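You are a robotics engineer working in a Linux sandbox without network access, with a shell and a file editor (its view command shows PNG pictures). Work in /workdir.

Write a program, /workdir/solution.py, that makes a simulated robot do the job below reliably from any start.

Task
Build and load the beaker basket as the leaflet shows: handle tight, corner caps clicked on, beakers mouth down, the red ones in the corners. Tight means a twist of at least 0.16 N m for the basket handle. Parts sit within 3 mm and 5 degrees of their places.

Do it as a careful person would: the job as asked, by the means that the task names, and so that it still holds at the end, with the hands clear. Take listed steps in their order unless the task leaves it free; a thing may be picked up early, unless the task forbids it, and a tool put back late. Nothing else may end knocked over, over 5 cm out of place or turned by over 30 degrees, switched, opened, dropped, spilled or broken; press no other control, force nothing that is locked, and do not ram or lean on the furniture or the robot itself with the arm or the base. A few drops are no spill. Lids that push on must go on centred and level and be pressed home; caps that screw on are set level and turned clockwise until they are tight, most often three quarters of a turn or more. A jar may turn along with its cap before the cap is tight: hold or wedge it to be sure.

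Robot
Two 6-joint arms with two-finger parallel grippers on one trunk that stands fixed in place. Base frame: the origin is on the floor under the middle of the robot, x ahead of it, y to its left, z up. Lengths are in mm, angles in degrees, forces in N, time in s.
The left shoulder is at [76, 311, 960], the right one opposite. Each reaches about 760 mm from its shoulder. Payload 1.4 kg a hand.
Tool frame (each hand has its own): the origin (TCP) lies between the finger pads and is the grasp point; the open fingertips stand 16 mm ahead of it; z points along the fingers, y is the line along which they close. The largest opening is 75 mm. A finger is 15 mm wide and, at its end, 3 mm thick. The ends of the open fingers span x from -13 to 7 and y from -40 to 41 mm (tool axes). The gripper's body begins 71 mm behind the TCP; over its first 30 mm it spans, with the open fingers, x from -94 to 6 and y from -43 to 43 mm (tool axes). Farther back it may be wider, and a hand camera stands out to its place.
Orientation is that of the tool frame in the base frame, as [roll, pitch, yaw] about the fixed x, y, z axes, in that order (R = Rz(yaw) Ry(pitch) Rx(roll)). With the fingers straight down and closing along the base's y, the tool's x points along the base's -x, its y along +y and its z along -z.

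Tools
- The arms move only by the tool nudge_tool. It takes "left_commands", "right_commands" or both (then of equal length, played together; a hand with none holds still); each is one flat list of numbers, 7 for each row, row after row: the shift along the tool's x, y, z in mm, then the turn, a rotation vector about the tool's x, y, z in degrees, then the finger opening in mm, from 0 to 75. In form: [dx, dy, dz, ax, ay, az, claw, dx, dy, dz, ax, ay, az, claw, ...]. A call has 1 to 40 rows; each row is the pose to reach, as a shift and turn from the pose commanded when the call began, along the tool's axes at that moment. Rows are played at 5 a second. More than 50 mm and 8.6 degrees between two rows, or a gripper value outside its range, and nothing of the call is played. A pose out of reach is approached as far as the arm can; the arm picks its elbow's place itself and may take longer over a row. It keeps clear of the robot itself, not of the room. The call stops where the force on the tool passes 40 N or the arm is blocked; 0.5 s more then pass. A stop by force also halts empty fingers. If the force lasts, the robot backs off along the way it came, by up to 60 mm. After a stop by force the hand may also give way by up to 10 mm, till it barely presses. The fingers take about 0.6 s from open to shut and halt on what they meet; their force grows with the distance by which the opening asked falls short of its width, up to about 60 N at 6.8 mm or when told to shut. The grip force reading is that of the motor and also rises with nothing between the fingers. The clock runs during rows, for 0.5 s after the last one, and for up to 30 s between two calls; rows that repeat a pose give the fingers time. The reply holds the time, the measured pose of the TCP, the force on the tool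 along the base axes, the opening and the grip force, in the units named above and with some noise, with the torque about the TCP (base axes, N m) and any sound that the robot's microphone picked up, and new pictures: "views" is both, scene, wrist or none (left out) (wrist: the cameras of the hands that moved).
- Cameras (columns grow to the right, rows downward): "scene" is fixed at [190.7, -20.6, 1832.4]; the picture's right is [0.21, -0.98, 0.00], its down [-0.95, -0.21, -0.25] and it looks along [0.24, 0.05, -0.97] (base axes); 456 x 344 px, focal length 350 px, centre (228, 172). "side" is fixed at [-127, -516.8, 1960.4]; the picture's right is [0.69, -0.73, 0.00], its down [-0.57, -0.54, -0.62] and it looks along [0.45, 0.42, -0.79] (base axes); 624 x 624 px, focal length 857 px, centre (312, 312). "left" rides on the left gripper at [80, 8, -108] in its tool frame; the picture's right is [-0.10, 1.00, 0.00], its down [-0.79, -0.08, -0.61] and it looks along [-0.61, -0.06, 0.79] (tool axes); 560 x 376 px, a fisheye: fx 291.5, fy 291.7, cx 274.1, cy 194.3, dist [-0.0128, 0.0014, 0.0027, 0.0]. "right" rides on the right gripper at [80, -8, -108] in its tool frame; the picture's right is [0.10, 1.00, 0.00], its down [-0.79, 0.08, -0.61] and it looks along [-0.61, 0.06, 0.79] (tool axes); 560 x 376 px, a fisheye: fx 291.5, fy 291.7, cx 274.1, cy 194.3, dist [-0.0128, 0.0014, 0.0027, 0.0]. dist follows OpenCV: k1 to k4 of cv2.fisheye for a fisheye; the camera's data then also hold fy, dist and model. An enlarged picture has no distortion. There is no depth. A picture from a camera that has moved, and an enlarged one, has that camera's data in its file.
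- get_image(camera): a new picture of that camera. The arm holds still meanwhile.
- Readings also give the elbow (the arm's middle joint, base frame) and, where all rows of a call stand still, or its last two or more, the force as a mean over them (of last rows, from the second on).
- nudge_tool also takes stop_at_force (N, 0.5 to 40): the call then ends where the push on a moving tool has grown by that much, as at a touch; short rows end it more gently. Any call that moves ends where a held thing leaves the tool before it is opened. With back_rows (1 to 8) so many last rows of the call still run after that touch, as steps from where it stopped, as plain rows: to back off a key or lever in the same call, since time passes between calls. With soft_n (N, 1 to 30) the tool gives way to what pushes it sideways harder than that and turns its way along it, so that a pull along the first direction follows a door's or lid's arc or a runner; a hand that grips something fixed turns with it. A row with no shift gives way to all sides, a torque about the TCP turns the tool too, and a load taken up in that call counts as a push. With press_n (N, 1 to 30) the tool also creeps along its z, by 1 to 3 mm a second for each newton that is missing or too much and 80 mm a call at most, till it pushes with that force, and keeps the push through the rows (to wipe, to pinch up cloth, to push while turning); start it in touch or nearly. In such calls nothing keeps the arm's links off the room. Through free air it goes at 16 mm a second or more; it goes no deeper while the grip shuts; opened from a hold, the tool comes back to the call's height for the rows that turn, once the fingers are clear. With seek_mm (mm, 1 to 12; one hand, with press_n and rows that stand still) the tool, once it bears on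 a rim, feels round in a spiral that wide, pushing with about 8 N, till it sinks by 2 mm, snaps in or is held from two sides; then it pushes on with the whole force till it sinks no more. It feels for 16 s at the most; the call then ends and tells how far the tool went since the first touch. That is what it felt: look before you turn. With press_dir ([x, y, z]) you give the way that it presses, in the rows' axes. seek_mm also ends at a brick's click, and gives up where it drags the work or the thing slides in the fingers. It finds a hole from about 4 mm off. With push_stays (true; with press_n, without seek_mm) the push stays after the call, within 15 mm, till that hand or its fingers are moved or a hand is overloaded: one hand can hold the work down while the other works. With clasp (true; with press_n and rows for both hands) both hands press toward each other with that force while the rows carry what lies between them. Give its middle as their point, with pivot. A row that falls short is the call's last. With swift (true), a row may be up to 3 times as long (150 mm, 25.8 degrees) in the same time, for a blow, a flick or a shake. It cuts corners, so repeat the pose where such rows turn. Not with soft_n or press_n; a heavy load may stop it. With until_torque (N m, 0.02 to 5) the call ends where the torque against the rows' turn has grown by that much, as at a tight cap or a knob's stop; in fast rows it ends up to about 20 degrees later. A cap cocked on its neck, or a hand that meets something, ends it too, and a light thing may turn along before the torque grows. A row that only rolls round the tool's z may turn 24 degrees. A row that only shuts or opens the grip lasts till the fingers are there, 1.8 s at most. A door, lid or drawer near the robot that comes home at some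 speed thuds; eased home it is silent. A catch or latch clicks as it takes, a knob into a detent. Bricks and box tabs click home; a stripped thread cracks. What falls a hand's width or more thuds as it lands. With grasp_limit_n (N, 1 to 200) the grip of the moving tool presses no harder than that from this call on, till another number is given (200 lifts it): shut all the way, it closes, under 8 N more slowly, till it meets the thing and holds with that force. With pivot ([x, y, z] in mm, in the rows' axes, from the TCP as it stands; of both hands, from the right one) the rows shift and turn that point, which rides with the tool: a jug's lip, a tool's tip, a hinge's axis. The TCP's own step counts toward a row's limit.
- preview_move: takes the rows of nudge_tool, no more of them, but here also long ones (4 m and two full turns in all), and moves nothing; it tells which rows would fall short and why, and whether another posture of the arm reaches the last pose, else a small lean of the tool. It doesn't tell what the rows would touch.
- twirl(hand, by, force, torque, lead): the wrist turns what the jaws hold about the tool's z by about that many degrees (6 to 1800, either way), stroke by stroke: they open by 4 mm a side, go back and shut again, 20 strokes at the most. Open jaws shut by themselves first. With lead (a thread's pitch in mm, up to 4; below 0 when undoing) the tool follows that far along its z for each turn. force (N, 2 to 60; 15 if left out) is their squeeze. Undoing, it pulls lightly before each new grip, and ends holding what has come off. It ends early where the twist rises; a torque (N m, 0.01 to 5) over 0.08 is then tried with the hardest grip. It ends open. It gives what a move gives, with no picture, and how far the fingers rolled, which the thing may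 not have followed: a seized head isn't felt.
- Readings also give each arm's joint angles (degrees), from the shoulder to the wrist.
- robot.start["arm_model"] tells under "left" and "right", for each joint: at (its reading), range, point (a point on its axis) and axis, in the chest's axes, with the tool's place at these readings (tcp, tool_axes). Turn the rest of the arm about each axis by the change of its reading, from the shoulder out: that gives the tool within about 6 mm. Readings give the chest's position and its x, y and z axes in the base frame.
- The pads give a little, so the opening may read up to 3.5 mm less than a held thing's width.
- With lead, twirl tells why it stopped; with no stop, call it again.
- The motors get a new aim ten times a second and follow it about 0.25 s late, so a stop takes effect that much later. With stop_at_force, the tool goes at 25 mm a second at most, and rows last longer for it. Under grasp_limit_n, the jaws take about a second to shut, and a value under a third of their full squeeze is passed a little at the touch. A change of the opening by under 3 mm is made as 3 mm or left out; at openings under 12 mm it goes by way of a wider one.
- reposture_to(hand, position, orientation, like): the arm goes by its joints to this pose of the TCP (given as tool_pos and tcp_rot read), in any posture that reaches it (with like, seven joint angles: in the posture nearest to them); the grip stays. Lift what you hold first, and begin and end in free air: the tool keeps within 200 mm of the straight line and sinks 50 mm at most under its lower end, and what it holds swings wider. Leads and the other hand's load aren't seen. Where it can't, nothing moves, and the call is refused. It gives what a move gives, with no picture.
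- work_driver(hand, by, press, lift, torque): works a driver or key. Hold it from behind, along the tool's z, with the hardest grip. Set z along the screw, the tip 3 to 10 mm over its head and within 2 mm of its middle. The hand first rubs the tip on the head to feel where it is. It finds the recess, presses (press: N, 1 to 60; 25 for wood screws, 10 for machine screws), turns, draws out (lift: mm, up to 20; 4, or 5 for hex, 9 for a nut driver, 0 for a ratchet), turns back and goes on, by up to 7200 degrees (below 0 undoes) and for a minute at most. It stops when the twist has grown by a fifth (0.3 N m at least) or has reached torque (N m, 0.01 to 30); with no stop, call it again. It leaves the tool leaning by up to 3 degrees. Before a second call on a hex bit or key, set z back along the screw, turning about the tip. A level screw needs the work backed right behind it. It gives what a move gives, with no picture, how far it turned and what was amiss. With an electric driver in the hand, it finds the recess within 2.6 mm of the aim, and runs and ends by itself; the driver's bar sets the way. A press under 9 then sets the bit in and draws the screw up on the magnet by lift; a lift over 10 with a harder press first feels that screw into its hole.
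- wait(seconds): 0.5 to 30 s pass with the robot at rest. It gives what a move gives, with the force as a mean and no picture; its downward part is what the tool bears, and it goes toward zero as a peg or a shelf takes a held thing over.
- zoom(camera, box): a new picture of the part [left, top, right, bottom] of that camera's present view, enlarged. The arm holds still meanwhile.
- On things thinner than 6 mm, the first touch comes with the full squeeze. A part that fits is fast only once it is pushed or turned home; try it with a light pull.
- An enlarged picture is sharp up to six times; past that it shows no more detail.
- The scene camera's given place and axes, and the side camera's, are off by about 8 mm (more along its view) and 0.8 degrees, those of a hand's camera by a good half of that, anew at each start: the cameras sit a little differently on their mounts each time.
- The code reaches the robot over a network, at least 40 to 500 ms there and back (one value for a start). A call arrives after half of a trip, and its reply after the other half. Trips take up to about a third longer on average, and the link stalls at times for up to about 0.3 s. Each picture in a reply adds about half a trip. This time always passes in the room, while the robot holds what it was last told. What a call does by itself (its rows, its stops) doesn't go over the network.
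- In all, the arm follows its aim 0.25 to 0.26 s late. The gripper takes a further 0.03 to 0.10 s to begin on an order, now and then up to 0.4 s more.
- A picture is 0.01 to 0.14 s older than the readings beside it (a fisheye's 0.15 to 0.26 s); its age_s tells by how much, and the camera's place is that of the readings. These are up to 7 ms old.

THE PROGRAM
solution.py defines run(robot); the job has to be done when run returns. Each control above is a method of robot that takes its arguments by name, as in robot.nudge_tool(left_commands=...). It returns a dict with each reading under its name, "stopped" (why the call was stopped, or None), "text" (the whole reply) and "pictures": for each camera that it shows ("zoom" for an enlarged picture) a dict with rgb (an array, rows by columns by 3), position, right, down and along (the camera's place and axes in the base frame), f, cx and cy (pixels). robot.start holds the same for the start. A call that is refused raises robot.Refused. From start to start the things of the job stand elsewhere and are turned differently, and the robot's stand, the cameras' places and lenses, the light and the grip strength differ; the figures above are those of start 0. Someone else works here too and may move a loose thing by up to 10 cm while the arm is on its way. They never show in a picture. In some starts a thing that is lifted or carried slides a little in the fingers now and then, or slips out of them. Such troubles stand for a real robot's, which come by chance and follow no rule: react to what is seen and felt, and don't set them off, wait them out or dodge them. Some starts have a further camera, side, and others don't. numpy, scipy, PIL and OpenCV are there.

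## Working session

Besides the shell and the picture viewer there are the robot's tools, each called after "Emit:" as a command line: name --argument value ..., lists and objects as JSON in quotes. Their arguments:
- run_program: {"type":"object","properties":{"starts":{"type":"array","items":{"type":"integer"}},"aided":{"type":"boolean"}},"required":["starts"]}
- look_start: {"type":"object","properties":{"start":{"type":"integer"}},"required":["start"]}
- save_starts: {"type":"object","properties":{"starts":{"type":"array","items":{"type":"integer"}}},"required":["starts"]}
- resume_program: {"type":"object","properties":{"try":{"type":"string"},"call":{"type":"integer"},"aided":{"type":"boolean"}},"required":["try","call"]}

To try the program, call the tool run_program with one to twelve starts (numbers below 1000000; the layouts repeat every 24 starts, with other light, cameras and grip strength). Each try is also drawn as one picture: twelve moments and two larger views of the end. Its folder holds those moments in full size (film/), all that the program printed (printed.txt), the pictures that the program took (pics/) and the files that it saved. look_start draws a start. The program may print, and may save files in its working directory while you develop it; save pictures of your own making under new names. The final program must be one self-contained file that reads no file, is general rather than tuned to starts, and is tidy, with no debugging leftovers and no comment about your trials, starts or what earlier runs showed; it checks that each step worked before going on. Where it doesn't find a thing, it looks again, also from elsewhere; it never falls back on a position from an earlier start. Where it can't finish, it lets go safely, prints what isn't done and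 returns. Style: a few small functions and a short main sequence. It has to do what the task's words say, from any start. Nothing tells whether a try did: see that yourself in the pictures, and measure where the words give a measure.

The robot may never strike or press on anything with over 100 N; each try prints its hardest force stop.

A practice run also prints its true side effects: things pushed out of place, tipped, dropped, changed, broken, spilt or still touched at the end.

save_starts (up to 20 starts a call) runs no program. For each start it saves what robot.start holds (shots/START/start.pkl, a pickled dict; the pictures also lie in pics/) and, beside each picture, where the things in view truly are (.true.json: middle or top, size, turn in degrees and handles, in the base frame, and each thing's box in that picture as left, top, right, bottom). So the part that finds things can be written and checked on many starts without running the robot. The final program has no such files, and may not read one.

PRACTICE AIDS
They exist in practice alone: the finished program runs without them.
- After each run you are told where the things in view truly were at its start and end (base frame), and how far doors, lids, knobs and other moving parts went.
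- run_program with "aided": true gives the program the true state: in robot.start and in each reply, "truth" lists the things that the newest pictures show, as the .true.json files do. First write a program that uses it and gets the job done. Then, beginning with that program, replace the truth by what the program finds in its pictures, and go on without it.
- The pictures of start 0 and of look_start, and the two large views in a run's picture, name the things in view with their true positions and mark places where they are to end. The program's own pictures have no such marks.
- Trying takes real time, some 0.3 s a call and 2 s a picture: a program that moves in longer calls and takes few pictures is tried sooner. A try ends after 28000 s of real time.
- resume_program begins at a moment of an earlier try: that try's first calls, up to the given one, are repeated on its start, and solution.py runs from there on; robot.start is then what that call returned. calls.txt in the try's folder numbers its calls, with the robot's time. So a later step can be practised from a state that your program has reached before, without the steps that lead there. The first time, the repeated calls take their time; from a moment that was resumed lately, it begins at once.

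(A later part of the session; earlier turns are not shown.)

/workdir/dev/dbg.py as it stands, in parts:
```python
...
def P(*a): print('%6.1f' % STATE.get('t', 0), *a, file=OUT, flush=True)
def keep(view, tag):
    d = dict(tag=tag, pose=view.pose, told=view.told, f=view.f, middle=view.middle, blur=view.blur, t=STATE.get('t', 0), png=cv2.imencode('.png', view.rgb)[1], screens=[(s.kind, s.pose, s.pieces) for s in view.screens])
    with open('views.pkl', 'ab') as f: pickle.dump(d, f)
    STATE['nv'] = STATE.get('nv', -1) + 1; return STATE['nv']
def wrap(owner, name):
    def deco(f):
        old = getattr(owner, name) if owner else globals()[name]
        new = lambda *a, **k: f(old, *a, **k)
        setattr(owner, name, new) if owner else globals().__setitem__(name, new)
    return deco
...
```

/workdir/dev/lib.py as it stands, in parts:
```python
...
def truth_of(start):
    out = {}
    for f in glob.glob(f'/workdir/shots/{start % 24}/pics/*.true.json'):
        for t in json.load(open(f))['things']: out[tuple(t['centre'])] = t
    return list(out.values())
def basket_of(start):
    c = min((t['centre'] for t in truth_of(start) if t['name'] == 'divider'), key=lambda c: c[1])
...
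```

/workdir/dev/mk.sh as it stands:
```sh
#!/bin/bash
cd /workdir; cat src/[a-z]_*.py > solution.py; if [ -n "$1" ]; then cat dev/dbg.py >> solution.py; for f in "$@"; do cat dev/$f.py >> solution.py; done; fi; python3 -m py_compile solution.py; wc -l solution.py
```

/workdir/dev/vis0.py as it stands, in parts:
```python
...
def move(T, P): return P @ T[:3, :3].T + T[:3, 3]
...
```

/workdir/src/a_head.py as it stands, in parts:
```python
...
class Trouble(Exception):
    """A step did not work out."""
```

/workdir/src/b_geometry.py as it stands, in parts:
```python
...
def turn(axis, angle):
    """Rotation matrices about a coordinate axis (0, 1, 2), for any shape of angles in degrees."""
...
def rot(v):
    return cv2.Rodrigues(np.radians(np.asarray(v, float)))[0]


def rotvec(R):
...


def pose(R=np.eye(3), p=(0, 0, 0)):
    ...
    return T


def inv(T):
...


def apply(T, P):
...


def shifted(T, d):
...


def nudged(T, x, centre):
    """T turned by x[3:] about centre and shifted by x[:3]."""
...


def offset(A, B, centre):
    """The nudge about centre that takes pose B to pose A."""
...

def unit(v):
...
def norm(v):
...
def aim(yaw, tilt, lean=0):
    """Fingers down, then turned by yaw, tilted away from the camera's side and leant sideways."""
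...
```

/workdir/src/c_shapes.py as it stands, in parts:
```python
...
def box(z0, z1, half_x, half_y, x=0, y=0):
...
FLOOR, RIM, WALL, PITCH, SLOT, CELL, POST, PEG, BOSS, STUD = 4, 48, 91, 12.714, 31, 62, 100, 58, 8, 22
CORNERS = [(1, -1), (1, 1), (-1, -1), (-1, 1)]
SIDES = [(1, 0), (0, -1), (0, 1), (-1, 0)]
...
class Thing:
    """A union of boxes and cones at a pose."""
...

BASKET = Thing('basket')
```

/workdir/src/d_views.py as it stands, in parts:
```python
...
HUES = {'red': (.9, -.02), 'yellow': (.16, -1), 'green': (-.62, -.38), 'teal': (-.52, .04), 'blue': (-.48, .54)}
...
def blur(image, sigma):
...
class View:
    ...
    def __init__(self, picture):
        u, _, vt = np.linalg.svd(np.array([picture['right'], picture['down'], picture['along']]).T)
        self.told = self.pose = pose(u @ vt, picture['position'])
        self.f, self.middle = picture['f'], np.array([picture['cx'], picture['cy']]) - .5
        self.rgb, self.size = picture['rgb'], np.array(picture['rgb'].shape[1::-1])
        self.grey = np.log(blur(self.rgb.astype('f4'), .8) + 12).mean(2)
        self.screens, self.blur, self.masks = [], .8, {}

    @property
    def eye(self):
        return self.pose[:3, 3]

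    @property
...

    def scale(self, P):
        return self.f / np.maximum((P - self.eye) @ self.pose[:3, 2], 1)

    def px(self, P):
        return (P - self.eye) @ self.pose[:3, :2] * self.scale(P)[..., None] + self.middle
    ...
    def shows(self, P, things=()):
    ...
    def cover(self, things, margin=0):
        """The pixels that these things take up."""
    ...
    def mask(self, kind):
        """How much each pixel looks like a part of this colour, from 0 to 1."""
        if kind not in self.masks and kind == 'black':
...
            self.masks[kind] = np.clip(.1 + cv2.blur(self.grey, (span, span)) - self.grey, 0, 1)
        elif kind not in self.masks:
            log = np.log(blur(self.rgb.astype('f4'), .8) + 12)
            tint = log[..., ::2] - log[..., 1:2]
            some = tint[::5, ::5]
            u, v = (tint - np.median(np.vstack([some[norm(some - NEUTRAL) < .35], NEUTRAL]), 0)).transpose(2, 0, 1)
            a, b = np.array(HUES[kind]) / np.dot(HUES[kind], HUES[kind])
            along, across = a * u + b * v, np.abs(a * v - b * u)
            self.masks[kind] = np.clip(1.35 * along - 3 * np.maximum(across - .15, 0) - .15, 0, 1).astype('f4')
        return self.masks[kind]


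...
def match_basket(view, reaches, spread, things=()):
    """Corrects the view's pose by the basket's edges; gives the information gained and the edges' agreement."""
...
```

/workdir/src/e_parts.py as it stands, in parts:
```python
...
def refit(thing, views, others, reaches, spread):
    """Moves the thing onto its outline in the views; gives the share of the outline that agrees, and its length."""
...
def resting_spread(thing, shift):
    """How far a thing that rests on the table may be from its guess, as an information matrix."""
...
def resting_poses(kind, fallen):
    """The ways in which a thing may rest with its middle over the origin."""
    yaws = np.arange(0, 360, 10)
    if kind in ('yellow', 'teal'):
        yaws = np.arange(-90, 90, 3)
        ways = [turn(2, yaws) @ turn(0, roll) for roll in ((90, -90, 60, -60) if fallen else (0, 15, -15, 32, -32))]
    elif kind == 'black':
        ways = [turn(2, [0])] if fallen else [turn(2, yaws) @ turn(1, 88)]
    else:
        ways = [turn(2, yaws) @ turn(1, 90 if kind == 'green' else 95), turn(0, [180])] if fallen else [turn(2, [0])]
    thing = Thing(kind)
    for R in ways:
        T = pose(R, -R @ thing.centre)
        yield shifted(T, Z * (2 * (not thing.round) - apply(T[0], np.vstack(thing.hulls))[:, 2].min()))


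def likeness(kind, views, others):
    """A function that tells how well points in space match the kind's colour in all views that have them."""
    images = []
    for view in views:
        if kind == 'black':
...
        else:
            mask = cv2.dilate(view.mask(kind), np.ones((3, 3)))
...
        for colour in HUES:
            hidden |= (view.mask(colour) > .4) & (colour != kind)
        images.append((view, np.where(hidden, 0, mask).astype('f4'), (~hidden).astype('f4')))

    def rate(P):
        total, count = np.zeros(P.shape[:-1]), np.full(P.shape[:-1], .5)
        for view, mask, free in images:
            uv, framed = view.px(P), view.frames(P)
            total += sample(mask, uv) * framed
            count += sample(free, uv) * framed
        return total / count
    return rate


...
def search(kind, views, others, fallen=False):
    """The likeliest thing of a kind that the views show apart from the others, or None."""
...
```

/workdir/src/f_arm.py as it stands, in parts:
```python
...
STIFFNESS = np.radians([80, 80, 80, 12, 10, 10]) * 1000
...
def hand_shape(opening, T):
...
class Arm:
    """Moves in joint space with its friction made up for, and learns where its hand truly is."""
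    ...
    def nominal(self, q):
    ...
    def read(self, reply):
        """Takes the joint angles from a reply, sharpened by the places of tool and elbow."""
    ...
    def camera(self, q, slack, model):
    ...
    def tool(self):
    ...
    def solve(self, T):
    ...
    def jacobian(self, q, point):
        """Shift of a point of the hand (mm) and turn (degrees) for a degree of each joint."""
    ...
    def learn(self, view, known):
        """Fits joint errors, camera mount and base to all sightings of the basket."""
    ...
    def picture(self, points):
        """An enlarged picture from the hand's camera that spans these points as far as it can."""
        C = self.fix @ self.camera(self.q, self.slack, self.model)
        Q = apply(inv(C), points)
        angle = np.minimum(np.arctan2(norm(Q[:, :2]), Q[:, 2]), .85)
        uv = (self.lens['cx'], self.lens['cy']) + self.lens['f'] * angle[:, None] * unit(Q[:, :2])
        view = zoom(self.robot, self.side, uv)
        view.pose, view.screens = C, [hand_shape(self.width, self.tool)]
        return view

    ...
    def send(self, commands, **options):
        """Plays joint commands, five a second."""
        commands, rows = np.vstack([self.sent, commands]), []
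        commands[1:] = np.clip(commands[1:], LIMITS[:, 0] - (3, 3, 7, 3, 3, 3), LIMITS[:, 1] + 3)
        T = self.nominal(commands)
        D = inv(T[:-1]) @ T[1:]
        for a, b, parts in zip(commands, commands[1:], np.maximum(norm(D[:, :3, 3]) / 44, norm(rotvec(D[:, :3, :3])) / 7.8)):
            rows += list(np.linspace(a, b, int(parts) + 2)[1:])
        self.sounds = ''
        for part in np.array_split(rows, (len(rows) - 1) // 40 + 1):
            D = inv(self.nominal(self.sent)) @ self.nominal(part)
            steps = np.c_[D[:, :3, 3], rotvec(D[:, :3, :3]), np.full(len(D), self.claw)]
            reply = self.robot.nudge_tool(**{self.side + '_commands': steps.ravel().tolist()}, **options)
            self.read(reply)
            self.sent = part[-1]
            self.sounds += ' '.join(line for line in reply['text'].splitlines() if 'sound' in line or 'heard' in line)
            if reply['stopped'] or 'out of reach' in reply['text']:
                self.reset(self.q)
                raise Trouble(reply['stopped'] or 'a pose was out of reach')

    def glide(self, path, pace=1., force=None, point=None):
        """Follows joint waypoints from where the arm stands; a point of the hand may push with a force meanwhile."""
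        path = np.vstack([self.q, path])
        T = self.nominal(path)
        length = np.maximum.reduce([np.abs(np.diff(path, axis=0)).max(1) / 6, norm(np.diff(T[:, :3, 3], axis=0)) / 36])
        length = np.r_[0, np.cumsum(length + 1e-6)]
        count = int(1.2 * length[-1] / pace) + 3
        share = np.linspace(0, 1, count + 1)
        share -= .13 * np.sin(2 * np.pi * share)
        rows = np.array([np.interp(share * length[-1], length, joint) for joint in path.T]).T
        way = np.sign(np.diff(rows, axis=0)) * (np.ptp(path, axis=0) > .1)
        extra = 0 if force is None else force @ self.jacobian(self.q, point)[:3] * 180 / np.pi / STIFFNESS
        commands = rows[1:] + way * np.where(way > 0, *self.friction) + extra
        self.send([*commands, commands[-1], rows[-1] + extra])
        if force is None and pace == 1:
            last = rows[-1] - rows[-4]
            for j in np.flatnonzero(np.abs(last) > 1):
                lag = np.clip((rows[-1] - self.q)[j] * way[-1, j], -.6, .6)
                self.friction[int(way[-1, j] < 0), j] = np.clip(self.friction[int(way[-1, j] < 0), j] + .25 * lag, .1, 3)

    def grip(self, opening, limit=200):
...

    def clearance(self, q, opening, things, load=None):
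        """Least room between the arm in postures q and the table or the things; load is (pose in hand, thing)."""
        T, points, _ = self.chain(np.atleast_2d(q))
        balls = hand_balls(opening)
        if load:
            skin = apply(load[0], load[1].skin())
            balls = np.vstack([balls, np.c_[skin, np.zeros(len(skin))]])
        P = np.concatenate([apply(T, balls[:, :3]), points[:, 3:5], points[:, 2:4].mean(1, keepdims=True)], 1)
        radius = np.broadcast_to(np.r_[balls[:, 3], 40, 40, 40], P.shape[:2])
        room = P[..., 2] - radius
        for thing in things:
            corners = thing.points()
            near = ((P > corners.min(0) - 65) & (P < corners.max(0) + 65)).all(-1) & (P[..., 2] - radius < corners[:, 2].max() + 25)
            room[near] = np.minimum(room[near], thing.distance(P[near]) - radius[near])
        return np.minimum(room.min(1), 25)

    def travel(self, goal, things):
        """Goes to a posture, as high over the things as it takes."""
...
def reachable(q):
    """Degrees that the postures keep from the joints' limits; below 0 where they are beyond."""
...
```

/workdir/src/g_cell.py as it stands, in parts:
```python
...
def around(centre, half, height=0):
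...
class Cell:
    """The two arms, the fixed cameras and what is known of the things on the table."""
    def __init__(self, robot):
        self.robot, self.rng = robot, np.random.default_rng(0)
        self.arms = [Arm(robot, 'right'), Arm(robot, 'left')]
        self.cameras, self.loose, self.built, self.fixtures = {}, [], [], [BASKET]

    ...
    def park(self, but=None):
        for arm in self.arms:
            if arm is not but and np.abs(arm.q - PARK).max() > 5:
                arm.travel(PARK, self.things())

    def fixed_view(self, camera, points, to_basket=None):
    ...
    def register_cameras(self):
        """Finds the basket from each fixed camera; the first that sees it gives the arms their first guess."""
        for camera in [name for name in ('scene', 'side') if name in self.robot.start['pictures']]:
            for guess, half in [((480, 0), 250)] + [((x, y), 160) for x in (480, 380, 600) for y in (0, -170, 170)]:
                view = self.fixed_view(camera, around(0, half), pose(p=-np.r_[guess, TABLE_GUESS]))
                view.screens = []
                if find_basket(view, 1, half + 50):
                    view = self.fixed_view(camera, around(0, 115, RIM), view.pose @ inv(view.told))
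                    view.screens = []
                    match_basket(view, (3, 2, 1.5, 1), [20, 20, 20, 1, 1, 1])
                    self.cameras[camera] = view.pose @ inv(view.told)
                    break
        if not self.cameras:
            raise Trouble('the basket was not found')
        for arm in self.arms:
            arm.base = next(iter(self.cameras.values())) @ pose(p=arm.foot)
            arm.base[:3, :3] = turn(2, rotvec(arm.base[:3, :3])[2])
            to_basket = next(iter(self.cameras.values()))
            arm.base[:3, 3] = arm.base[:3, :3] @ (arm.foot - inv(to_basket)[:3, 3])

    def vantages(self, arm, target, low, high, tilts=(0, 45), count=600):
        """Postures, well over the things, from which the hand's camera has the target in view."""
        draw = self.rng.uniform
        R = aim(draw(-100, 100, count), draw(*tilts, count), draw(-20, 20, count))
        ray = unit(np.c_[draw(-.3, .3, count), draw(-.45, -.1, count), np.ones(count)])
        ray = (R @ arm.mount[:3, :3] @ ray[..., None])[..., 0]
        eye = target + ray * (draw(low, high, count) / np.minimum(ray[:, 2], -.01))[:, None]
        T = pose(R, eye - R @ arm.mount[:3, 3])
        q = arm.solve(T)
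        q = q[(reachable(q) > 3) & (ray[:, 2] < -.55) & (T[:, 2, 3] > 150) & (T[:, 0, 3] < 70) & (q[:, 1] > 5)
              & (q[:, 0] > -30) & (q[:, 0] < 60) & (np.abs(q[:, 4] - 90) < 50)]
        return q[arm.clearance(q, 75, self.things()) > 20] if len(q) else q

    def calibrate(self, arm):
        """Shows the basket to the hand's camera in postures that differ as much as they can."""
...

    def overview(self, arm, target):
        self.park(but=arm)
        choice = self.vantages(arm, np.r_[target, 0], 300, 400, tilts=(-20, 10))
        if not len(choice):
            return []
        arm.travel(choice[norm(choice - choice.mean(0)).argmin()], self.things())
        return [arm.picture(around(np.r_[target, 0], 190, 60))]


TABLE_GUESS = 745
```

View /workdir/tmp/a.png

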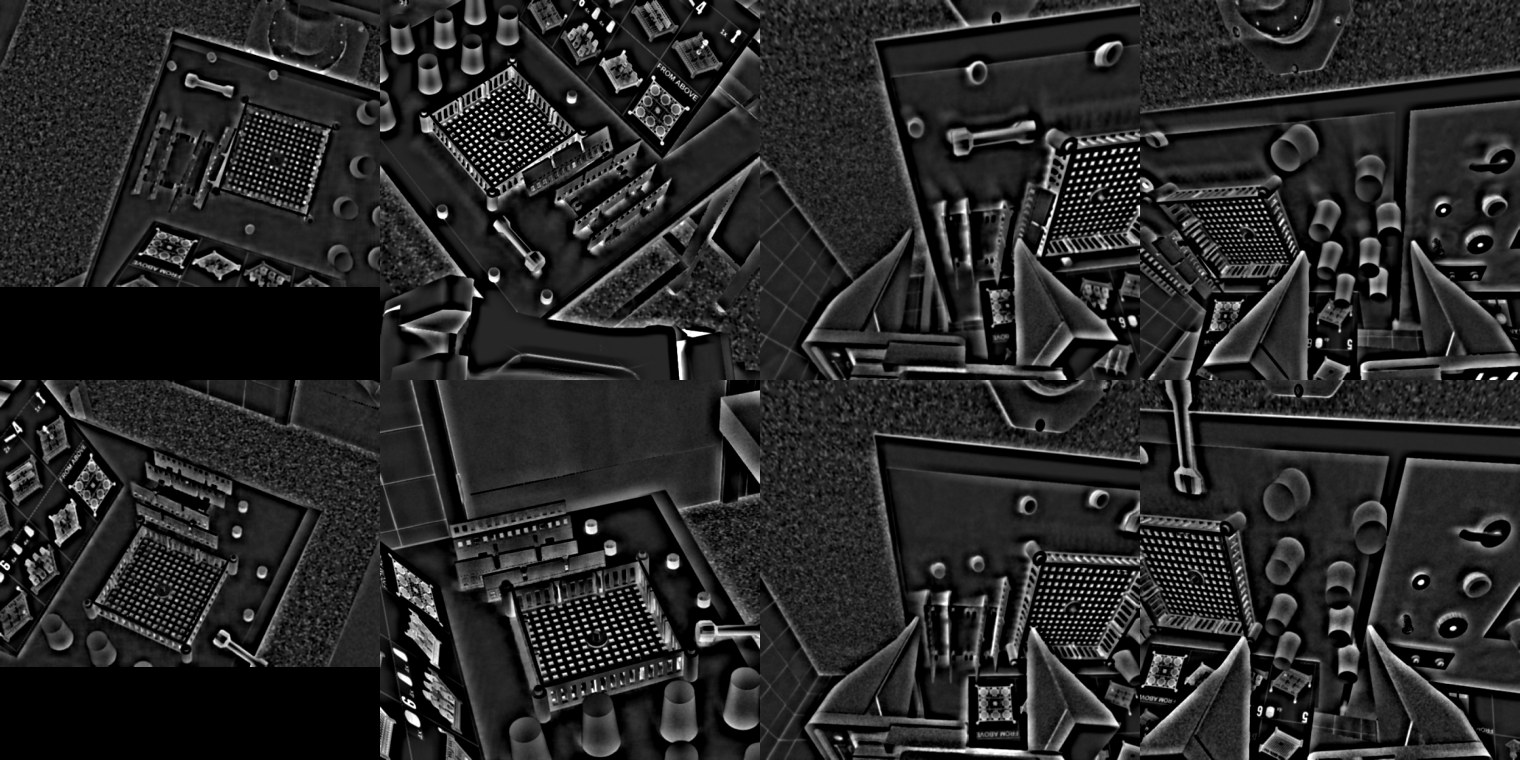

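```bash
cd /workdir; python3 - <<'E'
s=open('src/e_parts.py').read()
a=s.index("        mask = cv2.dilate(view.mask(kind)"); b=s.index("        for colour in HUES:")
s=s[:a]+'''        if kind == 'black':
            mask, hidden = blur(view.mask(kind), view.detail * 3), view.cover(view.screens, 2)
        else:
            mask = cv2.dilate(view.mask(kind), np.ones((3, 3)))
            hidden = view.cover([*view.screens, *others]) & (mask < .3) | view.cover([o for o in others if o.kind == kind], 2)
'''+s[b:]
open('src/e_parts.py','w').write(s)
s=open('src/d_views.py').read()
s=s.replace("span = int(40 * self.f / max(1.3 * self.eye[2], 140))","span = int(80 * self.detail)").replace("np.clip(.15 + cv2.blur","np.clip(.1 + cv2.blur")
s=s.replace('''    def scale(self, P):''','''    @property
    def detail(self):
        """About how many pixels a millimetre on the table takes."""
        return self.f / max(1.2 * self.eye[2], 140)

    def scale(self, P):''')
open('src/d_views.py','w').write(s)
E
for c in scene,side,left,right scene,left,right; do python3 tmp/t4.py $c 011_start7 011_start12 011_start17 011_start4 | cut -d'|' -f1,7; done
cat > src/g_plan.py <<'E'
# ---------------------------------------------------------------- choosing a grip

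PAD, LIFT = np.array([-1, 0, 9.]), 62
WIDTHS = {'yellow': 4, 'teal': 4, 'red': 40, 'blue': 40, 'green': 20, 'black': 32}


def grips(kind):
    """Tool poses in a thing's frame, closing along its y, and what each costs."""
    if kind in ('yellow', 'teal'):
        points = [((x, 0, z), abs(x) / 25 + (z - 42) / 3) for x in (0, -15, 15, -48, 48) for z in (42, 46)]
        tilts = np.arange(-20, 61, 5)
    elif kind == 'black':
        points, tilts = [((0, 0, 95), 0)], np.arange(-95, 96, 5)
    else:
        points, tilts = [((0, 0, 11 if kind == 'green' else 58), 0)], np.arange(-70, 71, 5)
    R = aim(0, tilts)
    return (np.concatenate([pose(R, point - R @ PAD) for point, _ in points]),
            np.repeat([cost for _, cost in points], len(tilts)))


def stances(thing):
    """The poses that the thing may be taken to have, by its symmetry; a leaning divider rights itself in the grip."""
    T, up = thing.pose, thing.pose[:3, 2]
    if thing.round and abs(up[2]) > .8:
        R = turn(2, np.arange(0, 360, 10)) @ turn(0, 0 if up[2] > 0 else 180)
        return pose(R, thing.centre - R @ Z * thing.height / 2)
    if thing.round:
        side = unit(np.cross(Z, up))
        return pose(np.c_[np.cross(side, up), side, up], T[:3, 3]) @ pose(turn(2, [0, 180]))
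    roll = np.degrees(np.arcsin(T[2, 1]))
    R = turn(0, -roll * (np.array([0, .4, .8]) if abs(roll) > 12 else np.ones(1)))
    return (T @ pose(R, 43 * (Z - R @ Z)) @ pose(turn(2, [[0], [180]]))).reshape(-1, 4, 4)


def rising(T):
    """The way out for a thing in this pose."""
    return np.where(T[..., 2:3, 2] > .8, T[..., :3, 2], Z)


class Approach:
    """How one arm best takes or leaves a thing, for each of its grips: cost, the thing's stance and the opening."""

    def __init__(self, arm, thing, others, allowed=True, leaving=False):
        grip, self.stances = grips(thing.kind)[0], stances(thing)
        T, up = self.stances[:, None] @ grip, rising(self.stances)[:, None]
        q, high = arm.solve(T), arm.solve(shifted(T, LIFT * up))
        margin = np.minimum(reachable(q), reachable(high))
        tilt = np.degrees(np.arccos(-T[..., 2, 2].clip(-1, 1)))
        cost = (tilt / 40) ** 2 + 4 / np.maximum(margin + 2, 2) + (q[..., 5] / 110) ** 2 + ((q[..., 4] - 90) / 70) ** 2
        able = (margin > 1) & (tilt < 72) & (q[..., 0] > -35) & (q[..., 0] < 75) & allowed
        able &= cost <= np.sort(np.where(able, cost, 99), 0)[min(11, len(cost) - 1)]
        room, opening = np.full(cost.shape, -1.), np.zeros(cost.shape)
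        for gap in (5,) if leaving else (10, 6.5, 4):
            wide = WIDTHS[thing.kind] + 2 * gap
            todo = able & (room < gap)
            if todo.any():
                free = np.min([arm.clearance(q[todo] + (high - q)[todo] * up, wide, others, table=False) for up in (0, .2, .5)], 0)
                if not leaving:
                    free = np.minimum(free, 1.3 * arm.clearance(q[todo], wide, [thing], table=False))
                free[arm.clearance(q[todo], wide, []) < 1.5] = -1
                opening[todo] = np.where(free > room[todo], wide, opening[todo])
                room[todo] = np.maximum(free, room[todo])
        cost = np.where(room > .5, cost + 12 / np.maximum(room + 1, 1), np.inf)
        self.stance = cost.argmin(0)
        best = self.stance, np.arange(len(grip))
        self.cost, self.opening, self.room = cost[best], opening[best], room[best]


class Move:
    """One arm's way of taking a thing from where it is to a goal."""

    def __init__(self, arm, thing, goal, others):
        self.arm, self.thing, self.goal, self.cost = arm, thing, goal, np.inf
        poses, cost = grips(thing.kind)
        take = Approach(arm, thing, others)
        if np.isfinite(take.cost).any():
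            leave = Approach(arm, Thing(thing.kind, goal), others, np.isfinite(take.cost), leaving=True)
            total = cost + take.cost + leave.cost
            k = total.argmin()
            self.cost, self.grip, self.opening = total[k], poses[k], take.opening[k]
            self.start, self.end = take.stances[take.stance[k]], leave.stances[leave.stance[k]]
            self.rooms = take.room[k], leave.room[k]


E
git mv src/g_cell.py src/h_cell.py 2>/dev/null || mv src/g_cell.py src/h_cell.py
python3 - <<'E'
s=open('/workdir/src/f_arm.py').read()
s=s.replace("def clearance(self, q, opening, things, load=None):","def clearance(self, q, opening, things, load=None, table=True):").replace("room = P[..., 2] - radius\n","room = P[..., 2] - radius if table else np.full(radius.shape, 25.)\n")
s=s.replace("angle = np.minimum(np.arctan2(norm(Q[:, :2]), Q[:, 2]), .85)","angle = np.minimum(np.arctan2(norm(Q[:, :2]), Q[:, 2]), .75)")
open('/workdir/src/f_arm.py','w').write(s)
s=open('/workdir/src/c_shapes.py').read()
s=s.replace("BASKET = Thing('basket')\n","BASKET = Thing('basket')\nLEAFLET = Thing('leaflet', pose(turn(1, 25), (174, -10, 0)), [box(0, 260, 10, 200, 10)])\nRACK = Thing('rack', pose(p=(65, -206, 0)), [box(0, 24, 70, 66)])\n")
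open('/workdir/src/c_shapes.py','w').write(s)
E
cat >> dev/lib.py <<'E'
def fake_arms(start):
    st = pickle.load(open('/workdir/shots/0/start.pkl', 'rb')); Arm.reset = lambda s, q: None; out = []
    for side in ('right', 'left'):
        A = Arm(type('R', (), dict(start=st)), side); A.base = pose(p=A.foot - basket_of(start)); out.append(A)
    return out
def true_things(start, flip=0):
    B = basket_of(start); out = []; n = 0
    for t in sorted(truth_of(start), key=lambda t: -t['centre'][1]):
        c = np.array(t['centre']) - B
        if t['name'] == 'divider': kind = 'yellow' if n < 2 else 'teal'; n += 1; R = turn(2, t['yaw']) @ turn(0, -t['tilt'] if t['tilt'] < 90 else 0)
        elif 'beaker' in t['name']: kind, R = 'red', np.eye(3)
        elif 'cap' in t['name']: kind, R = 'green', np.eye(3)
        else: kind, R = 'black', turn(2, t['yaw'] + 90 + 180 * flip) @ turn(1, 88 if t['tilt'] > 85 else 82)
        th = Thing(kind); th.pose = pose(R, c - R @ th.centre); out.append(th)
    return out
E
cat > tmp/t5.py <<'E'
exec(open('/workdir/dev/lib.py').read())
G={'yellow':[pose(p=(0,s*31,4)) for s in(1,-1)],'teal':[pose(turn(2,90),(s*31,0,4)) for s in(1,-1)],'black':[pose(p=(0,0,8))],'green':[pose(p=(a*100,b*100,48)) for a,b in CORNERS],'red':[pose(p=(a*62,b*62,4)) for a,b in CORNERS+SIDES]}
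for s in map(int,sys.argv[1:]):
    arms=fake_arms(s); L=true_things(s); built=[BASKET,LEAFLET,RACK]; out=''; t0=time.time()
    for kind in G:
        out+=' |'+kind[0]
        for g in G[kind]:
            c=[t for t in L if t.kind==kind]
            if not c: break
            M=[Move(a,t,g,built+[o for o in L if o is not t]) for a in arms for t in c]; m=min(M,key=lambda m:m.cost)
            L.remove(m.thing); built.append(Thing(kind,g))
            out+=' X' if m.cost>999 else ' %s%d:%.0f'%(m.arm.side[0],round(np.degrees(np.arctan2(m.grip[0,2],-m.grip[2,2]))),m.cost)
    print(s,basket_of(s)[:2],out,'%.0fs'%(time.time()-t0),flush=True)
E
python3 -c "
exec(open('/workdir/dev/lib.py').read())
for s in (0,7,12): print([t for t in truth_of(s) if 'handle' in t['name']])"; python3 tmp/t5.py 0 3 7 12
```

```text
011_start7 12s  | black [ 1. -1. -4.]/78
011_start12 12s  | black 2/81
011_start17 12s  | black 2/84
011_start4 11s  | black 2/79
011_start7 7s  | black [ 1. -2. -4.]/83
011_start12 6s  | black 2/83
011_start17 8s  | black 2/84
011_start4 8s  | black 3/81
[{'name': 'basket handle', 'centre': [421.0, -138.0, 757.0], 'size': [32.0, 32.0, 105.0], 'yaw': -106.0, 'tilt': 88, 'foot_top_z': [739.0, 775.0], 'box': [-19, 207, 17, 229]}]
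[{'name': 'basket handle', 'centre': [636.0, -27.0, 757.0], 'size': [32.0, 32.0, 105.0], 'yaw': -90.0, 'tilt': 88, 'foot_top_z': [739.0, 775.0], 'box': [62, 263, 100, 282]}]
[{'name': 'basket handle', 'centre': [311.0, -11.0, 752.0], 'size': [32.0, 32.0, 105.0], 'yaw': 112.0, 'tilt': 81, 'foot_top_z': [725.0, 780.0], 'box': [-2, 106, 34, 175]}]
0 [495.  40.]  |y r30:3 r20:2 |t r35:5 r20:3 |b X |g X l25:4 r5:3 |r l30:4 l20:4 l15:3 l0:3 l25:5 l20:4 l30:5 l35:5 12s
3 [445. -60.]  |y r10:2 r10:4 |t r15:3 r15:2 |b r45:5 |g r15:3 l25:4 r0:2 |r r15:4 l20:4 l20:4 l5:4 l25:6 r35:5 l20:4 l25:4 14s
7 [495.  40.]  |y r30:3 r20:5 |t r35:5 r20:3 |b X |g X X r5:3 |r l30:4 l20:4 l15:3 l0:3 l25:5 l20:4 l30:5 l30:5 11s
12 [495. -60.]  |y r15:2 r10:2 |t r20:3 r15:3 |b l55:5 |g r25:4 X r5:3 |r r20:4 r30:4 l25:4 l10:4 l35:7 r35:5 l30:5 l30:5 10s
```

```bash
cd /workdir; cat > tmp/t6.py <<'E'
exec(open('/workdir/dev/lib.py').read())
for s in (0,7,12):
    arms=fake_arms(s); L=[t for t in true_things(s) if t.kind in('green','red')]
    built=[BASKET,LEAFLET,RACK,Thing('black',pose(p=(0,0,8)))]+[Thing('yellow',pose(p=(0,s*31,4))) for s in(1,-1)]+[Thing('teal',pose(turn(2,90),(s*31,0,4))) for s in(1,-1)]
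    def rng(A): 
        t=np.arange(-70,71,5)[np.isfinite(A.cost)]; return '%d..%d(%.0f)'%(t.min(),t.max(),A.room.max()) if len(t) else '-'
    for t in L:
        if t.kind=='green': print(s,'cap',t.centre,[rng(Approach(a,t,built+[o for o in L if o is not t])) for a in arms])
    for a,b in CORNERS: print(s,'post',a,b,[rng(Approach(A,Thing('green',pose(p=(a*100,b*100,48))),built+L,leaving=True)) for A in arms])
E
python3 tmp/t6.py
```

```text
0 cap [-140.  -12.    9.] ['-45..25(13)', '-45..25(13)']
0 cap [-151.  -67.    9.] ['-45..25(13)', '-45..25(13)']
0 cap [-170. -113.    9.] ['-45..25(13)', '-45..25(13)']
0 post 1 -1 ['-55..70(6)', '45..70(6)']
0 post 1 1 ['-', '-30..70(7)']
0 post -1 -1 ['-65..70(8)', '-65..70(8)']
0 post -1 1 ['-65..70(7)', '-65..70(8)']
7 cap [-176.  151.    9.] ['-30..25(13)', '-45..25(13)']
7 cap [ -58. -207.    9.] ['-45..25(13)', '-45..-40(8)']
7 cap [ -72. -251.    9.] ['-45..25(13)', '-']
7 post 1 -1 ['-55..70(6)', '45..70(6)']
7 post 1 1 ['-', '-25..70(7)']
7 post -1 -1 ['-65..70(8)', '-65..70(8)']
7 post -1 1 ['-65..70(7)', '-65..70(8)']
12 cap [-167.  -24.    9.] ['-45..25(13)', '-45..25(13)']
12 cap [ -73. -181.    9.] ['-45..25(13)', '-']
12 cap [ -59. -241.    9.] ['-45..25(13)', '-']
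12 post 1 -1 ['-55..70(7)', '-']
12 post 1 1 ['40..70(6)', '30..70(6)']
12 post -1 -1 ['-65..70(8)', '-65..70(7)']
12 post -1 1 ['-65..70(8)', '-65..70(8)']
```

```bash
cd /workdir; python3 - <<'E'
s=open('src/g_plan.py').read()
s=s.replace("11 if kind == 'green'","12.5 if kind == 'green'")
open('src/g_plan.py','w').write(s)
s=open('src/f_arm.py').read()
a=s.index("    def glide("); b=s.index("    def clearance(")
s=s[:a]+'''    def drag(self, steps):
        """What the commands have to lead by for the joints to move by these steps."""
        return np.sign(steps) * np.where(steps > 0, *self.friction)

    def lead(self, force, point):
        """What the commands have to lead by for a point of the hand to push with a force."""
        return np.degrees(force @ self.jacobian(self.q, point)[:3]) / STIFFNESS

    def glide(self, path, pace=1., lead=0., **options):
        """Follows joint waypoints from where the arm stands."""
        path = np.vstack([self.q, path])
        shift = norm(np.diff(self.nominal(path)[:, :3, 3], axis=0))
        length = np.r_[0, np.cumsum(np.maximum(np.abs(np.diff(path, axis=0)).max(1) / 6, shift / 36) + 1e-6)]
        share = np.linspace(0, 1, int(1.2 * length[-1] / pace) + 4)
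        share -= .13 * np.sin(2 * np.pi * share)
        rows = np.array([np.interp(share * length[-1], length, joint) for joint in path.T]).T
        drag = self.drag(np.diff(rows, axis=0)) * (np.ptp(path, axis=0) > .08)
        commands = rows[1:] + drag + lead
        self.send([*commands, commands[-1], rows[-1]], **options)
        if pace == 1:
            for j in np.flatnonzero(np.abs(rows[-1] - rows[-4]) > 1):
                way = int(drag[-1, j] < 0)
                lag = np.clip((rows[-1] - self.q)[j] * np.sign(drag[-1, j]), -.6, .6)
                self.friction[way, j] = np.clip(self.friction[way, j] + .25 * lag, .1, 3)

    def line(self, goal, pace=1., **options):
        """Takes the tool straight to a pose."""
        T = self.tool
        path = self.solve(np.array([nudged(T, t * offset(goal, T, T[:3, 3]), T[:3, 3]) for t in np.linspace(.2, 1, 5)]))
        if reachable(path[-1]) < -2:
            raise Trouble('a place is out of reach')
        self.glide(path[reachable(path) > -6], pace, **options)

    def align(self, goal, point, within, yaw=0.):
        """Brings the tool to a pose till a point that it carries is within so many mm of its place, level with the table."""
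        weights, spare = np.array([1, 1, .15, .3, .3, .3 + yaw]), np.zeros(6)
        for _ in range(9):
            here = apply(self.tool @ inv(goal), point)
            miss = offset(goal, self.tool, here)
            if norm(miss[:2]) < within and abs(miss[5]) * yaw < within and norm(miss[2:5]) < 2.8:
                return
            if norm(miss[:2]) > 4.5 or norm(miss[2:5]) > 2.6:
                self.line(goal, .5)
                continue
            step = np.r_[0, 0, 0, np.linalg.lstsq(self.jacobian(self.q, here)[:, 3:] * weights[:, None], miss * weights)[0]]
            ask, before = (step + spare * (spare * step > 0)) * (np.abs(step) > .08), self.q
            self.glide(self.q + ask, .5)
            spare = np.clip(ask - (self.q - before), -.8, .8) * (ask * (ask - self.q + before) > 0)

    def push(self, force, point, sweep=np.zeros((3, 3))):
        """Pushes with a point of the hand, sweeps it over these offsets meanwhile, and eases off."""
        J = self.jacobian(self.q, point)
        rows = self.q + np.linalg.solve(J, np.c_[sweep, 0 * sweep].T).T
        onward = np.linalg.solve(J, np.r_[unit(force), 0, 0, 0])
        lead = self.lead(force, point) + self.drag(onward) * np.minimum(np.abs(onward) / .04, 1)
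        steps = np.diff(np.vstack([self.q, rows]), axis=0)
        ramp = np.linspace(0, 1, int(norm(force) / 4) + 3)[1:, None]
        self.send([*(self.q + ramp * lead), *(rows + lead + .7 * self.drag(steps) * (np.abs(steps) > .03))])
        self.send(np.linspace(self.sent, self.q, int(norm(force) / 10) + 2)[1:])

    def grip(self, opening, limit=200):
        self.claw = opening
        self.send([self.sent] * 2, grasp_limit_n=limit)

'''+s[b:]
open('src/f_arm.py','w').write(s)

s=open('src/h_cell.py').read()
a=s.index("        for arm in self.arms:\n            arm.base = next"); b=s.index("    def vantages")
s=s[:a]+'''        to_basket = next(iter(self.cameras.values()))
        for arm in self.arms:
            R = turn(2, rotvec(to_basket[:3, :3])[2])
            arm.base = pose(R, R @ (arm.foot - inv(to_basket)[:3, 3]))

'''+s[b:]
s=s.replace("{}, [], [], [BASKET]","{}, [], [], [BASKET, LEAFLET]")
a=s.index("    def overview")
s=s[:a]+'''    def overview(self, arm, target):
        """A wide picture of a part of the table from a hand's camera."""
        self.park(but=arm)
        choice = self.vantages(arm, np.r_[target, 0], 290, 380, tilts=(-25, 5))
        if not len(choice):
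            return []
        arm.travel(choice[norm((choice - choice.mean(0)) / (choice.std(0) + 1)).argmin()], self.things())
        return [arm.picture(around(np.r_[target, 0], 170, 60))]

    def table_views(self):
        return [self.fixed_view(camera, around((15, y, 0), 215, 70)) for camera in self.cameras for y in (-150, 160)]

    def missing(self, kind):
        return COUNTS[kind] - sum(thing.kind == kind for thing in self.loose + self.built)

    def seek(self, views, fallen):
        for kind in COUNTS:
            while self.missing(kind) > 0 and (thing := search(kind, views, self.things(), fallen)):
                self.loose.append(thing)
        for thing in self.loose:
            refit(thing, views, self.things(thing), (4, 3), resting_spread(thing, 10))

    def survey(self):
        """Finds all loose things anew, looking from more places while some are missing."""
        views = []
        for targets in ([(30, -210), (30, 210)], [(-130, -60), (130, 60)], [(130, -130), (-100, 230), (0, -1)]):
            for target in targets:
                views += self.overview(self.arms[int(target[1] > 0)], target)
            self.park()
            self.loose = []
            for fallen in (False, True):
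                self.seek(views + self.table_views() if not fallen else views, fallen)
                if not any(self.missing(kind) for kind in COUNTS):
                    return

    def hand_view(self, arm, points):
        """A picture from the hand's camera, set right by as much of the basket as it shows."""
        view = arm.picture(points)
        guess = view.pose
        known, agree = match_basket(view, (4, 2.5, 1.5), [1.5, 1.5, 1.5, .25, .25, .25], self.built + self.loose)
        if agree.sum() > 60 and agree.mean() > .45:
            arm.learn(view, known)
        else:
            view.pose = guess
        view.screens, view.blur = [hand_shape(arm.width, arm.tool)], .4
        return view

    def close_views(self, arm, thing):
        points = thing.centre + (thing.points() - thing.centre) * (1 + 25 / thing.radius)
        views = [self.hand_view(arm, np.vstack([points, around(thing.centre * (1, 1, 0), 45)]))]
        return views + [self.fixed_view(camera, points) for camera in self.cameras]

    def plan(self, kind, goal):
        """The best way to bring some loose thing of a kind to the goal, or else to a place from which that can be done."""
        things = [thing for thing in self.loose if thing.kind == kind]
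        moves = [Move(arm, thing, goal, self.things(thing) + [RACK] * thing.round) for thing in things for arm in self.arms]
        best = min(moves, key=lambda move: move.cost, default=None)
        if best is None or not np.isfinite(best.cost):
            raise Trouble(f'no way to bring a {NAMES[kind]} to its place')
        return best


TABLE_GUESS = 745
COUNTS = {'red': 4, 'blue': 4, 'yellow': 2, 'teal': 2, 'green': 4, 'black': 1}
NAMES = {'red': 'red beaker', 'blue': 'blue beaker', 'yellow': 'yellow divider', 'teal': 'teal divider',
         'green': 'corner cap', 'black': 'handle'}


'''
s=s.replace('''            self.loose = []
            for fallen in (False, True):
                self.seek(views + self.table_views() if not fallen else views, fallen)
''','''            self.loose, seen = [], views + self.table_views()
            for fallen in (False, True):
                self.seek(seen, fallen)
''')
open('src/h_cell.py','w').write(s)
E
cat > src/i_skills.py <<'E'
# ---------------------------------------------------------------- taking and placing

SQUEEZE = {'yellow': 40, 'teal': 40, 'red': 18, 'blue': 18, 'green': 50, 'black': 45}


def nearest(poses, T):
    return poses[np.argmin([norm(rotvec(one[:3, :3] @ T[:3, :3].T)) for one in poses])]


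def take(cell, move):
    """Looks at the thing from close by, grips it and lifts it."""
    arm, thing = move.arm, move.thing
    cell.park(but=arm)
    arm.claw = move.opening
    up = rising(move.start)
    arm.travel(arm.solve(shifted(move.start @ move.grip, 45 * up)), cell.things())
    before = thing.centre
    share, _ = refit(thing, cell.close_views(arm, thing), cell.things(thing), (7, 4, 2, 2), resting_spread(thing, 5))
    if share < .4 or norm(thing.centre - before) > 8:
        raise Trouble(f'the {NAMES[thing.kind]} is not where it was')
    start = nearest(stances(thing), move.start)
    grip = start @ move.grip
    point = apply(grip, PAD)
    arm.align(shifted(grip, 24 * up), point + 24 * up, 1.2)
    arm.line(grip, .5)
    arm.align(grip, point, 1.5)
    arm.grip(0, SQUEEZE[thing.kind])
    if not WIDTHS[thing.kind] - 5 < arm.width < WIDTHS[thing.kind] + 4:
        raise Trouble(f'the grip on the {NAMES[thing.kind]} failed')
    arm.held = centred(inv(arm.tool) @ start, thing), thing
    cell.loose.remove(thing)
    arm.line(shifted(arm.tool, LIFT * up), .6)


def centred(in_hand, thing):
    """The pose in the hand once the fingers have squared the thing up between them."""
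    centre = apply(in_hand, Z * thing.height / 2)
    if thing.round:
        R = rot(-np.degrees(np.arcsin(in_hand[1, 2])) * unit(np.cross(in_hand[:3, 2], Y)))
    else:
        R = rot(np.degrees(np.cross(in_hand[:3, 1], Y)) * np.sign(in_hand[1, 1]))
    T = pose(R, PAD - R @ PAD) @ in_hand
    return shifted(T, -Y * apply(T, Z * thing.height / 2)[1])


def measure_held(cell, arm):
    """Finds the held thing in the pictures, as it may have slid; gives its pose in the hand."""
    in_hand, thing = arm.held
    thing.pose = arm.tool @ in_hand
    views = cell.close_views(arm, thing)
    axes, trials = np.kron(np.eye(2), arm.tool[:3, :3]), []
    for slide, reaches in ((2.5, (4, 2.5, 2, 1.5)), (10, (14, 8, 4, 2, 1.5))):
        thing.pose = arm.tool @ in_hand
        spread = axes @ np.diag(1 / np.square([slide, 1.5, slide, 1, 1.5 * slide, 1])) @ axes.T
        trials.append((refit(thing, views, cell.things(), reaches, spread)[0] - slide / 200, thing.pose))
    share, thing.pose = max(trials, key=lambda trial: trial[0])
    if share < .3:
        raise Trouble(f'the {NAMES[thing.kind]} is not seen in the hand')
    arm.held = inv(arm.tool) @ thing.pose, thing
    return arm.held[0]


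def holding(arm, end, rise=0., turn_by=np.eye(4)):
    """The tool pose that puts the held thing so high over an end pose; a round thing keeps its turn."""
    in_hand, thing = arm.held
    if thing.round and end[2, 2] > .9:
        D = (arm.tool @ in_hand)[:3, :3] @ end[:3, :3].T
        end = end @ pose(turn(2, np.degrees(np.arctan2(D[1, 0] - D[0, 1], D[0, 0] + D[1, 1]))))
    return shifted(end @ turn_by, rise * Z) @ inv(in_hand)


def height(arm, end):
    """How far the held thing's foot is over an end pose."""
    return (arm.tool @ arm.held[0] - end)[2, 3]


def hover(cell, arm, end, rise, within, turn_by=np.eye(4)):
    """Holds the thing so high over an end pose, by the pictures."""
    for _ in range(3):
        goal = holding(arm, end, rise, turn_by)
        arm.align(goal, apply(end @ turn_by, rise * Z), within, 0 if arm.held[1].round else 1.5)
        measure_held(cell, arm)
        if norm((arm.tool @ arm.held[0] - end @ turn_by)[:2, 3]) < 1.5 * within:
            return


def spiral(radius, turns=2):
    angle = np.linspace(0, 2 * np.pi * turns, 8 * turns + 1)[1:]
    return np.vstack([np.c_[np.cos(angle), np.sin(angle), 0 * angle] * angle[:, None] / angle[-1] * radius, np.zeros(3)])


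def foot(arm):
    return (arm.tool @ arm.held[0])[:3, 3]


def carry(cell, move, rise):
    arm = move.arm
    arm.travel(arm.solve(shifted(move.end, rise * Z) @ inv(arm.held[0])), cell.things())
    measure_held(cell, arm)


def release(cell, move):
    """Opens the fingers, draws back and looks where the thing has come to rest."""
    arm, (in_hand, thing) = move.arm, move.arm.held
    thing.pose = arm.tool @ in_hand
    arm.held = None
    cell.loose.append(thing)
    arm.grip(WIDTHS[thing.kind] + 10)
    arm.line(shifted(arm.tool, 45 * Z), .6)
    spread = resting_spread(thing, 4)
    return refit(thing, cell.close_views(arm, thing), cell.things(thing), (6, 3, 2, 1.5), spread)[0]


def set_divider(cell, move):
    """Dips the far end into its slot, slides it up to the wall, levels the divider and presses it down."""
    arm, end = move.arm, move.end
    entry = (52 if move.thing.kind == 'teal' else RIM - FLOOR)
    carry(cell, move, LIFT + 4)
    hover(cell, arm, end, entry + 5, .7)
    arm.line(holding(arm, end, RIM - FLOOR - 10), .3)
    if height(arm, end) > RIM - FLOOR - 5:
        arm.push(-4 * Z, foot(arm), np.outer([1, 2, 3, 2, 0, -2, -3, -2, 0], end[:3, 0]))
    if height(arm, end) < RIM - FLOOR - 3:
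        arm.line(holding(arm, end, 0), .4)
        arm.push(-8 * Z, foot(arm))


def set_beaker(cell, move):
    arm, end = move.arm, move.end
    carry(cell, move, LIFT + 4)
    hover(cell, arm, end, LIFT, 1.2)
    arm.line(holding(arm, end, 5), .5)
    arm.align(holding(arm, end, 5), end[:3, 3] + 5 * Z, .7)
    arm.line(holding(arm, end, -1.5), .3)


def set_cap(cell, move):
    arm, end = move.arm, move.end
    carry(cell, move, 30)
    hover(cell, arm, end, PEG - RIM + 4, .5)
    arm.line(holding(arm, end, 4), .3)
    arm.push(-4 * Z, foot(arm), spiral(2))
    if height(arm, end) < 8:
        arm.push(-28 * Z, foot(arm))


def set_handle(cell, move):
    arm, end = move.arm, move.end
    carry(cell, move, LIFT + 4)
    hover(cell, arm, end, LIFT - 4, 1.5)
    hover(cell, arm, end, STUD - BOSS + 4, .6)
    arm.line(holding(arm, end, 8), .3)
    arm.push(-4 * Z, foot(arm), spiral(2))


E
cat >> dev/dbg.py <<'E'
def truth(kind=None):
    r = STATE['robot'].get_image(camera='scene'); t = r.get('truth') or []; t = t['things'] if isinstance(t, dict) else t
    return [x for x in t if kind is None or kind in x['name']]
@wrap(None, 'refit')
def _(old, thing, views, others, reaches, spread):
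    T = thing.pose; r = old(thing, views, others, reaches, spread)
    if views[0].blur < .5:
        if STATE.get('lastviews') is not views: STATE['lastviews'] = views; STATE['ids'] = [keep(v, 'close') for v in views]
        P('  refit', thing.kind, STATE['ids'], '%.2f %d' % r, 'at', thing.centre, 'moved', offset(thing.pose, T, thing.centre))
        LOG.append(dict(what='refit', t=STATE['t'], kind=thing.kind, ids=STATE['ids'], T0=T, T=thing.pose, others=[(o.kind, o.pose, o.pieces) for o in others], reaches=reaches, spread=spread, share=r[0]))
    return r
@wrap(Cell, 'seek')
def _(old, s, views, fallen):
    ids = [keep(v, 'survey') for v in views] if not fallen else ''
    old(s, views, fallen); P('seek', fallen, ids, [(t.kind[:3], *t.centre.round().astype(int).tolist()) for t in s.loose])
    LOG.append(dict(what='seek', ids=ids, built=[(o.kind, o.pose) for o in s.built], loose=[(o.kind, o.pose) for o in s.loose]))
@wrap(Cell, 'plan')
def _(old, s, kind, goal):
    m = old(s, kind, goal); P('PLAN', kind, m.goal[:3, 3], m.arm.side, 'from', m.thing.centre, 'tilt %.0f cost %.1f' % (np.degrees(np.arctan2(m.grip[0, 2], -m.grip[2, 2])), m.cost), 'at', apply(m.grip, PAD), 'rooms', np.array(m.rooms), 'open', m.opening); return m
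@wrap(Arm, 'align')
def _(old, s, goal, point, within, yaw=0.):
    n = len(LOG); e0 = offset(goal, s.tool, apply(s.tool @ inv(goal), point)); old(s, goal, point, within, yaw)
    P('  align', len(LOG) - n, 'calls', e0[:3], '->', offset(goal, s.tool, apply(s.tool @ inv(goal), point)))
def where(s): return (s.tool @ s.held[0])[:3, 3] if s.held else apply(s.tool, PAD)
@wrap(Arm, 'line')
def _(old, s, goal, *a, **k):
    old(s, goal, *a, **k); P('  line', where(s), 'err', offset(s.tool, goal, where(s)), s.sounds)
@wrap(Arm, 'push')
def _(old, s, force, *a, **k):
    w = where(s); old(s, force, *a, **k); P('  push', force, w, '->', where(s), 'F', LOG[-2]['F'][:3], s.sounds)
@wrap(Arm, 'grip')
def _(old, s, *a, **k):
    old(s, *a, **k); P('  grip', a, s.width, s.reply[s.side + '_grip_force'])
def save_state(c, name):
    pickle.dump(dict(arms=[{k: v for k, v in a.__dict__.items() if k not in ('robot', 'lens')} for a in c.arms], cameras=c.cameras, loose=c.loose, built=c.built), open(name, 'wb'))
E
cat > dev/x2.py <<'E'
def main(robot):
    c = Cell(robot); c.register_cameras()
    for arm in c.arms: c.calibrate(arm)
    c.survey()
    for kind, goals in (('yellow', [pose(p=(0, s * SLOT, FLOOR)) for s in (1, -1)]), ('teal', [pose(turn(2, 90), (s * SLOT, 0, FLOOR)) for s in (1, -1)])):
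        for goal in goals:
            m = c.plan(kind, goal); take(c, m); set_divider(c, m); release(c, m); c.loose.remove(m.thing); c.built.append(m.thing)
            P('TRUE', [(t['centre'], t['yaw'], t['tilt']) for t in truth('divider')])
E
sed -i "s/self.sounds += ' '.join/self.sounds += ' '.join/" src/f_arm.py; dev/mk.sh x2
python3 - <<'E'
exec(open('/workdir/dev/lib.py').read())
for s in (0,3,7,12,5):
    arms=fake_arms(s); L=[t for t in true_things(s) if t.kind in('green','red','black')]; h=[t for t in L if t.kind=='black'][0]; L.remove(h); out=''
    built=[BASKET,LEAFLET,RACK]+[Thing('yellow',pose(p=(0,s*31,4))) for s in(1,-1)]+[Thing('teal',pose(turn(2,90),(s*31,0,4))) for s in(1,-1)]
    c=h.centre
    for yaw in range(0,360,30):
        R=turn(2,yaw)@turn(1,88); h.pose=pose(R,c-R@Z*52.5); m=min([Move(a,h,pose(p=(0,0,8)),built+L) for a in arms],key=lambda m:m.cost)
        out+=' %d:'%yaw+('X' if m.cost>999 else '%s%d/%.0f'%(m.arm.side[0],round(np.degrees(np.arctan2(m.grip[0,2],-m.grip[2,2]))),m.cost))
    print(s,c,out)
E
```

```text
1307 solution.py
0 [ -74. -178.   15.]  0:X 30:X 60:X 90:l-65/8 120:l-60/6 150:l-40/6 180:r-45/6 210:r-45/5 240:r-45/6 270:r50/5 300:r70/6 330:X
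3 [-173. -104.   14.]  0:X 30:X 60:l-60/7 90:r65/5 120:r45/4 150:r55/5 180:r-55/6 210:r-65/7 240:r-60/6 270:r45/5 300:r55/4 330:r70/9
7 [141. -67.  15.]  0:X 30:X 60:X 90:X 120:X 150:X 180:X 210:X 240:X 270:X 300:X 330:X
12 [-184.   49.   10.]  0:X 30:l-65/9 60:l-55/8 90:l-55/6 120:r60/5 150:r60/5 180:r-45/6 210:l60/5 240:l65/5 270:r-50/6 300:r-60/7 330:r-70/11
5 [-196.  -74.    9.]  0:X 30:l-65/9 60:r70/6 90:r55/5 120:r45/4 150:r45/5 180:r45/6 210:r-60/6 240:r-60/6 270:r55/5 300:r60/5 330:X
```

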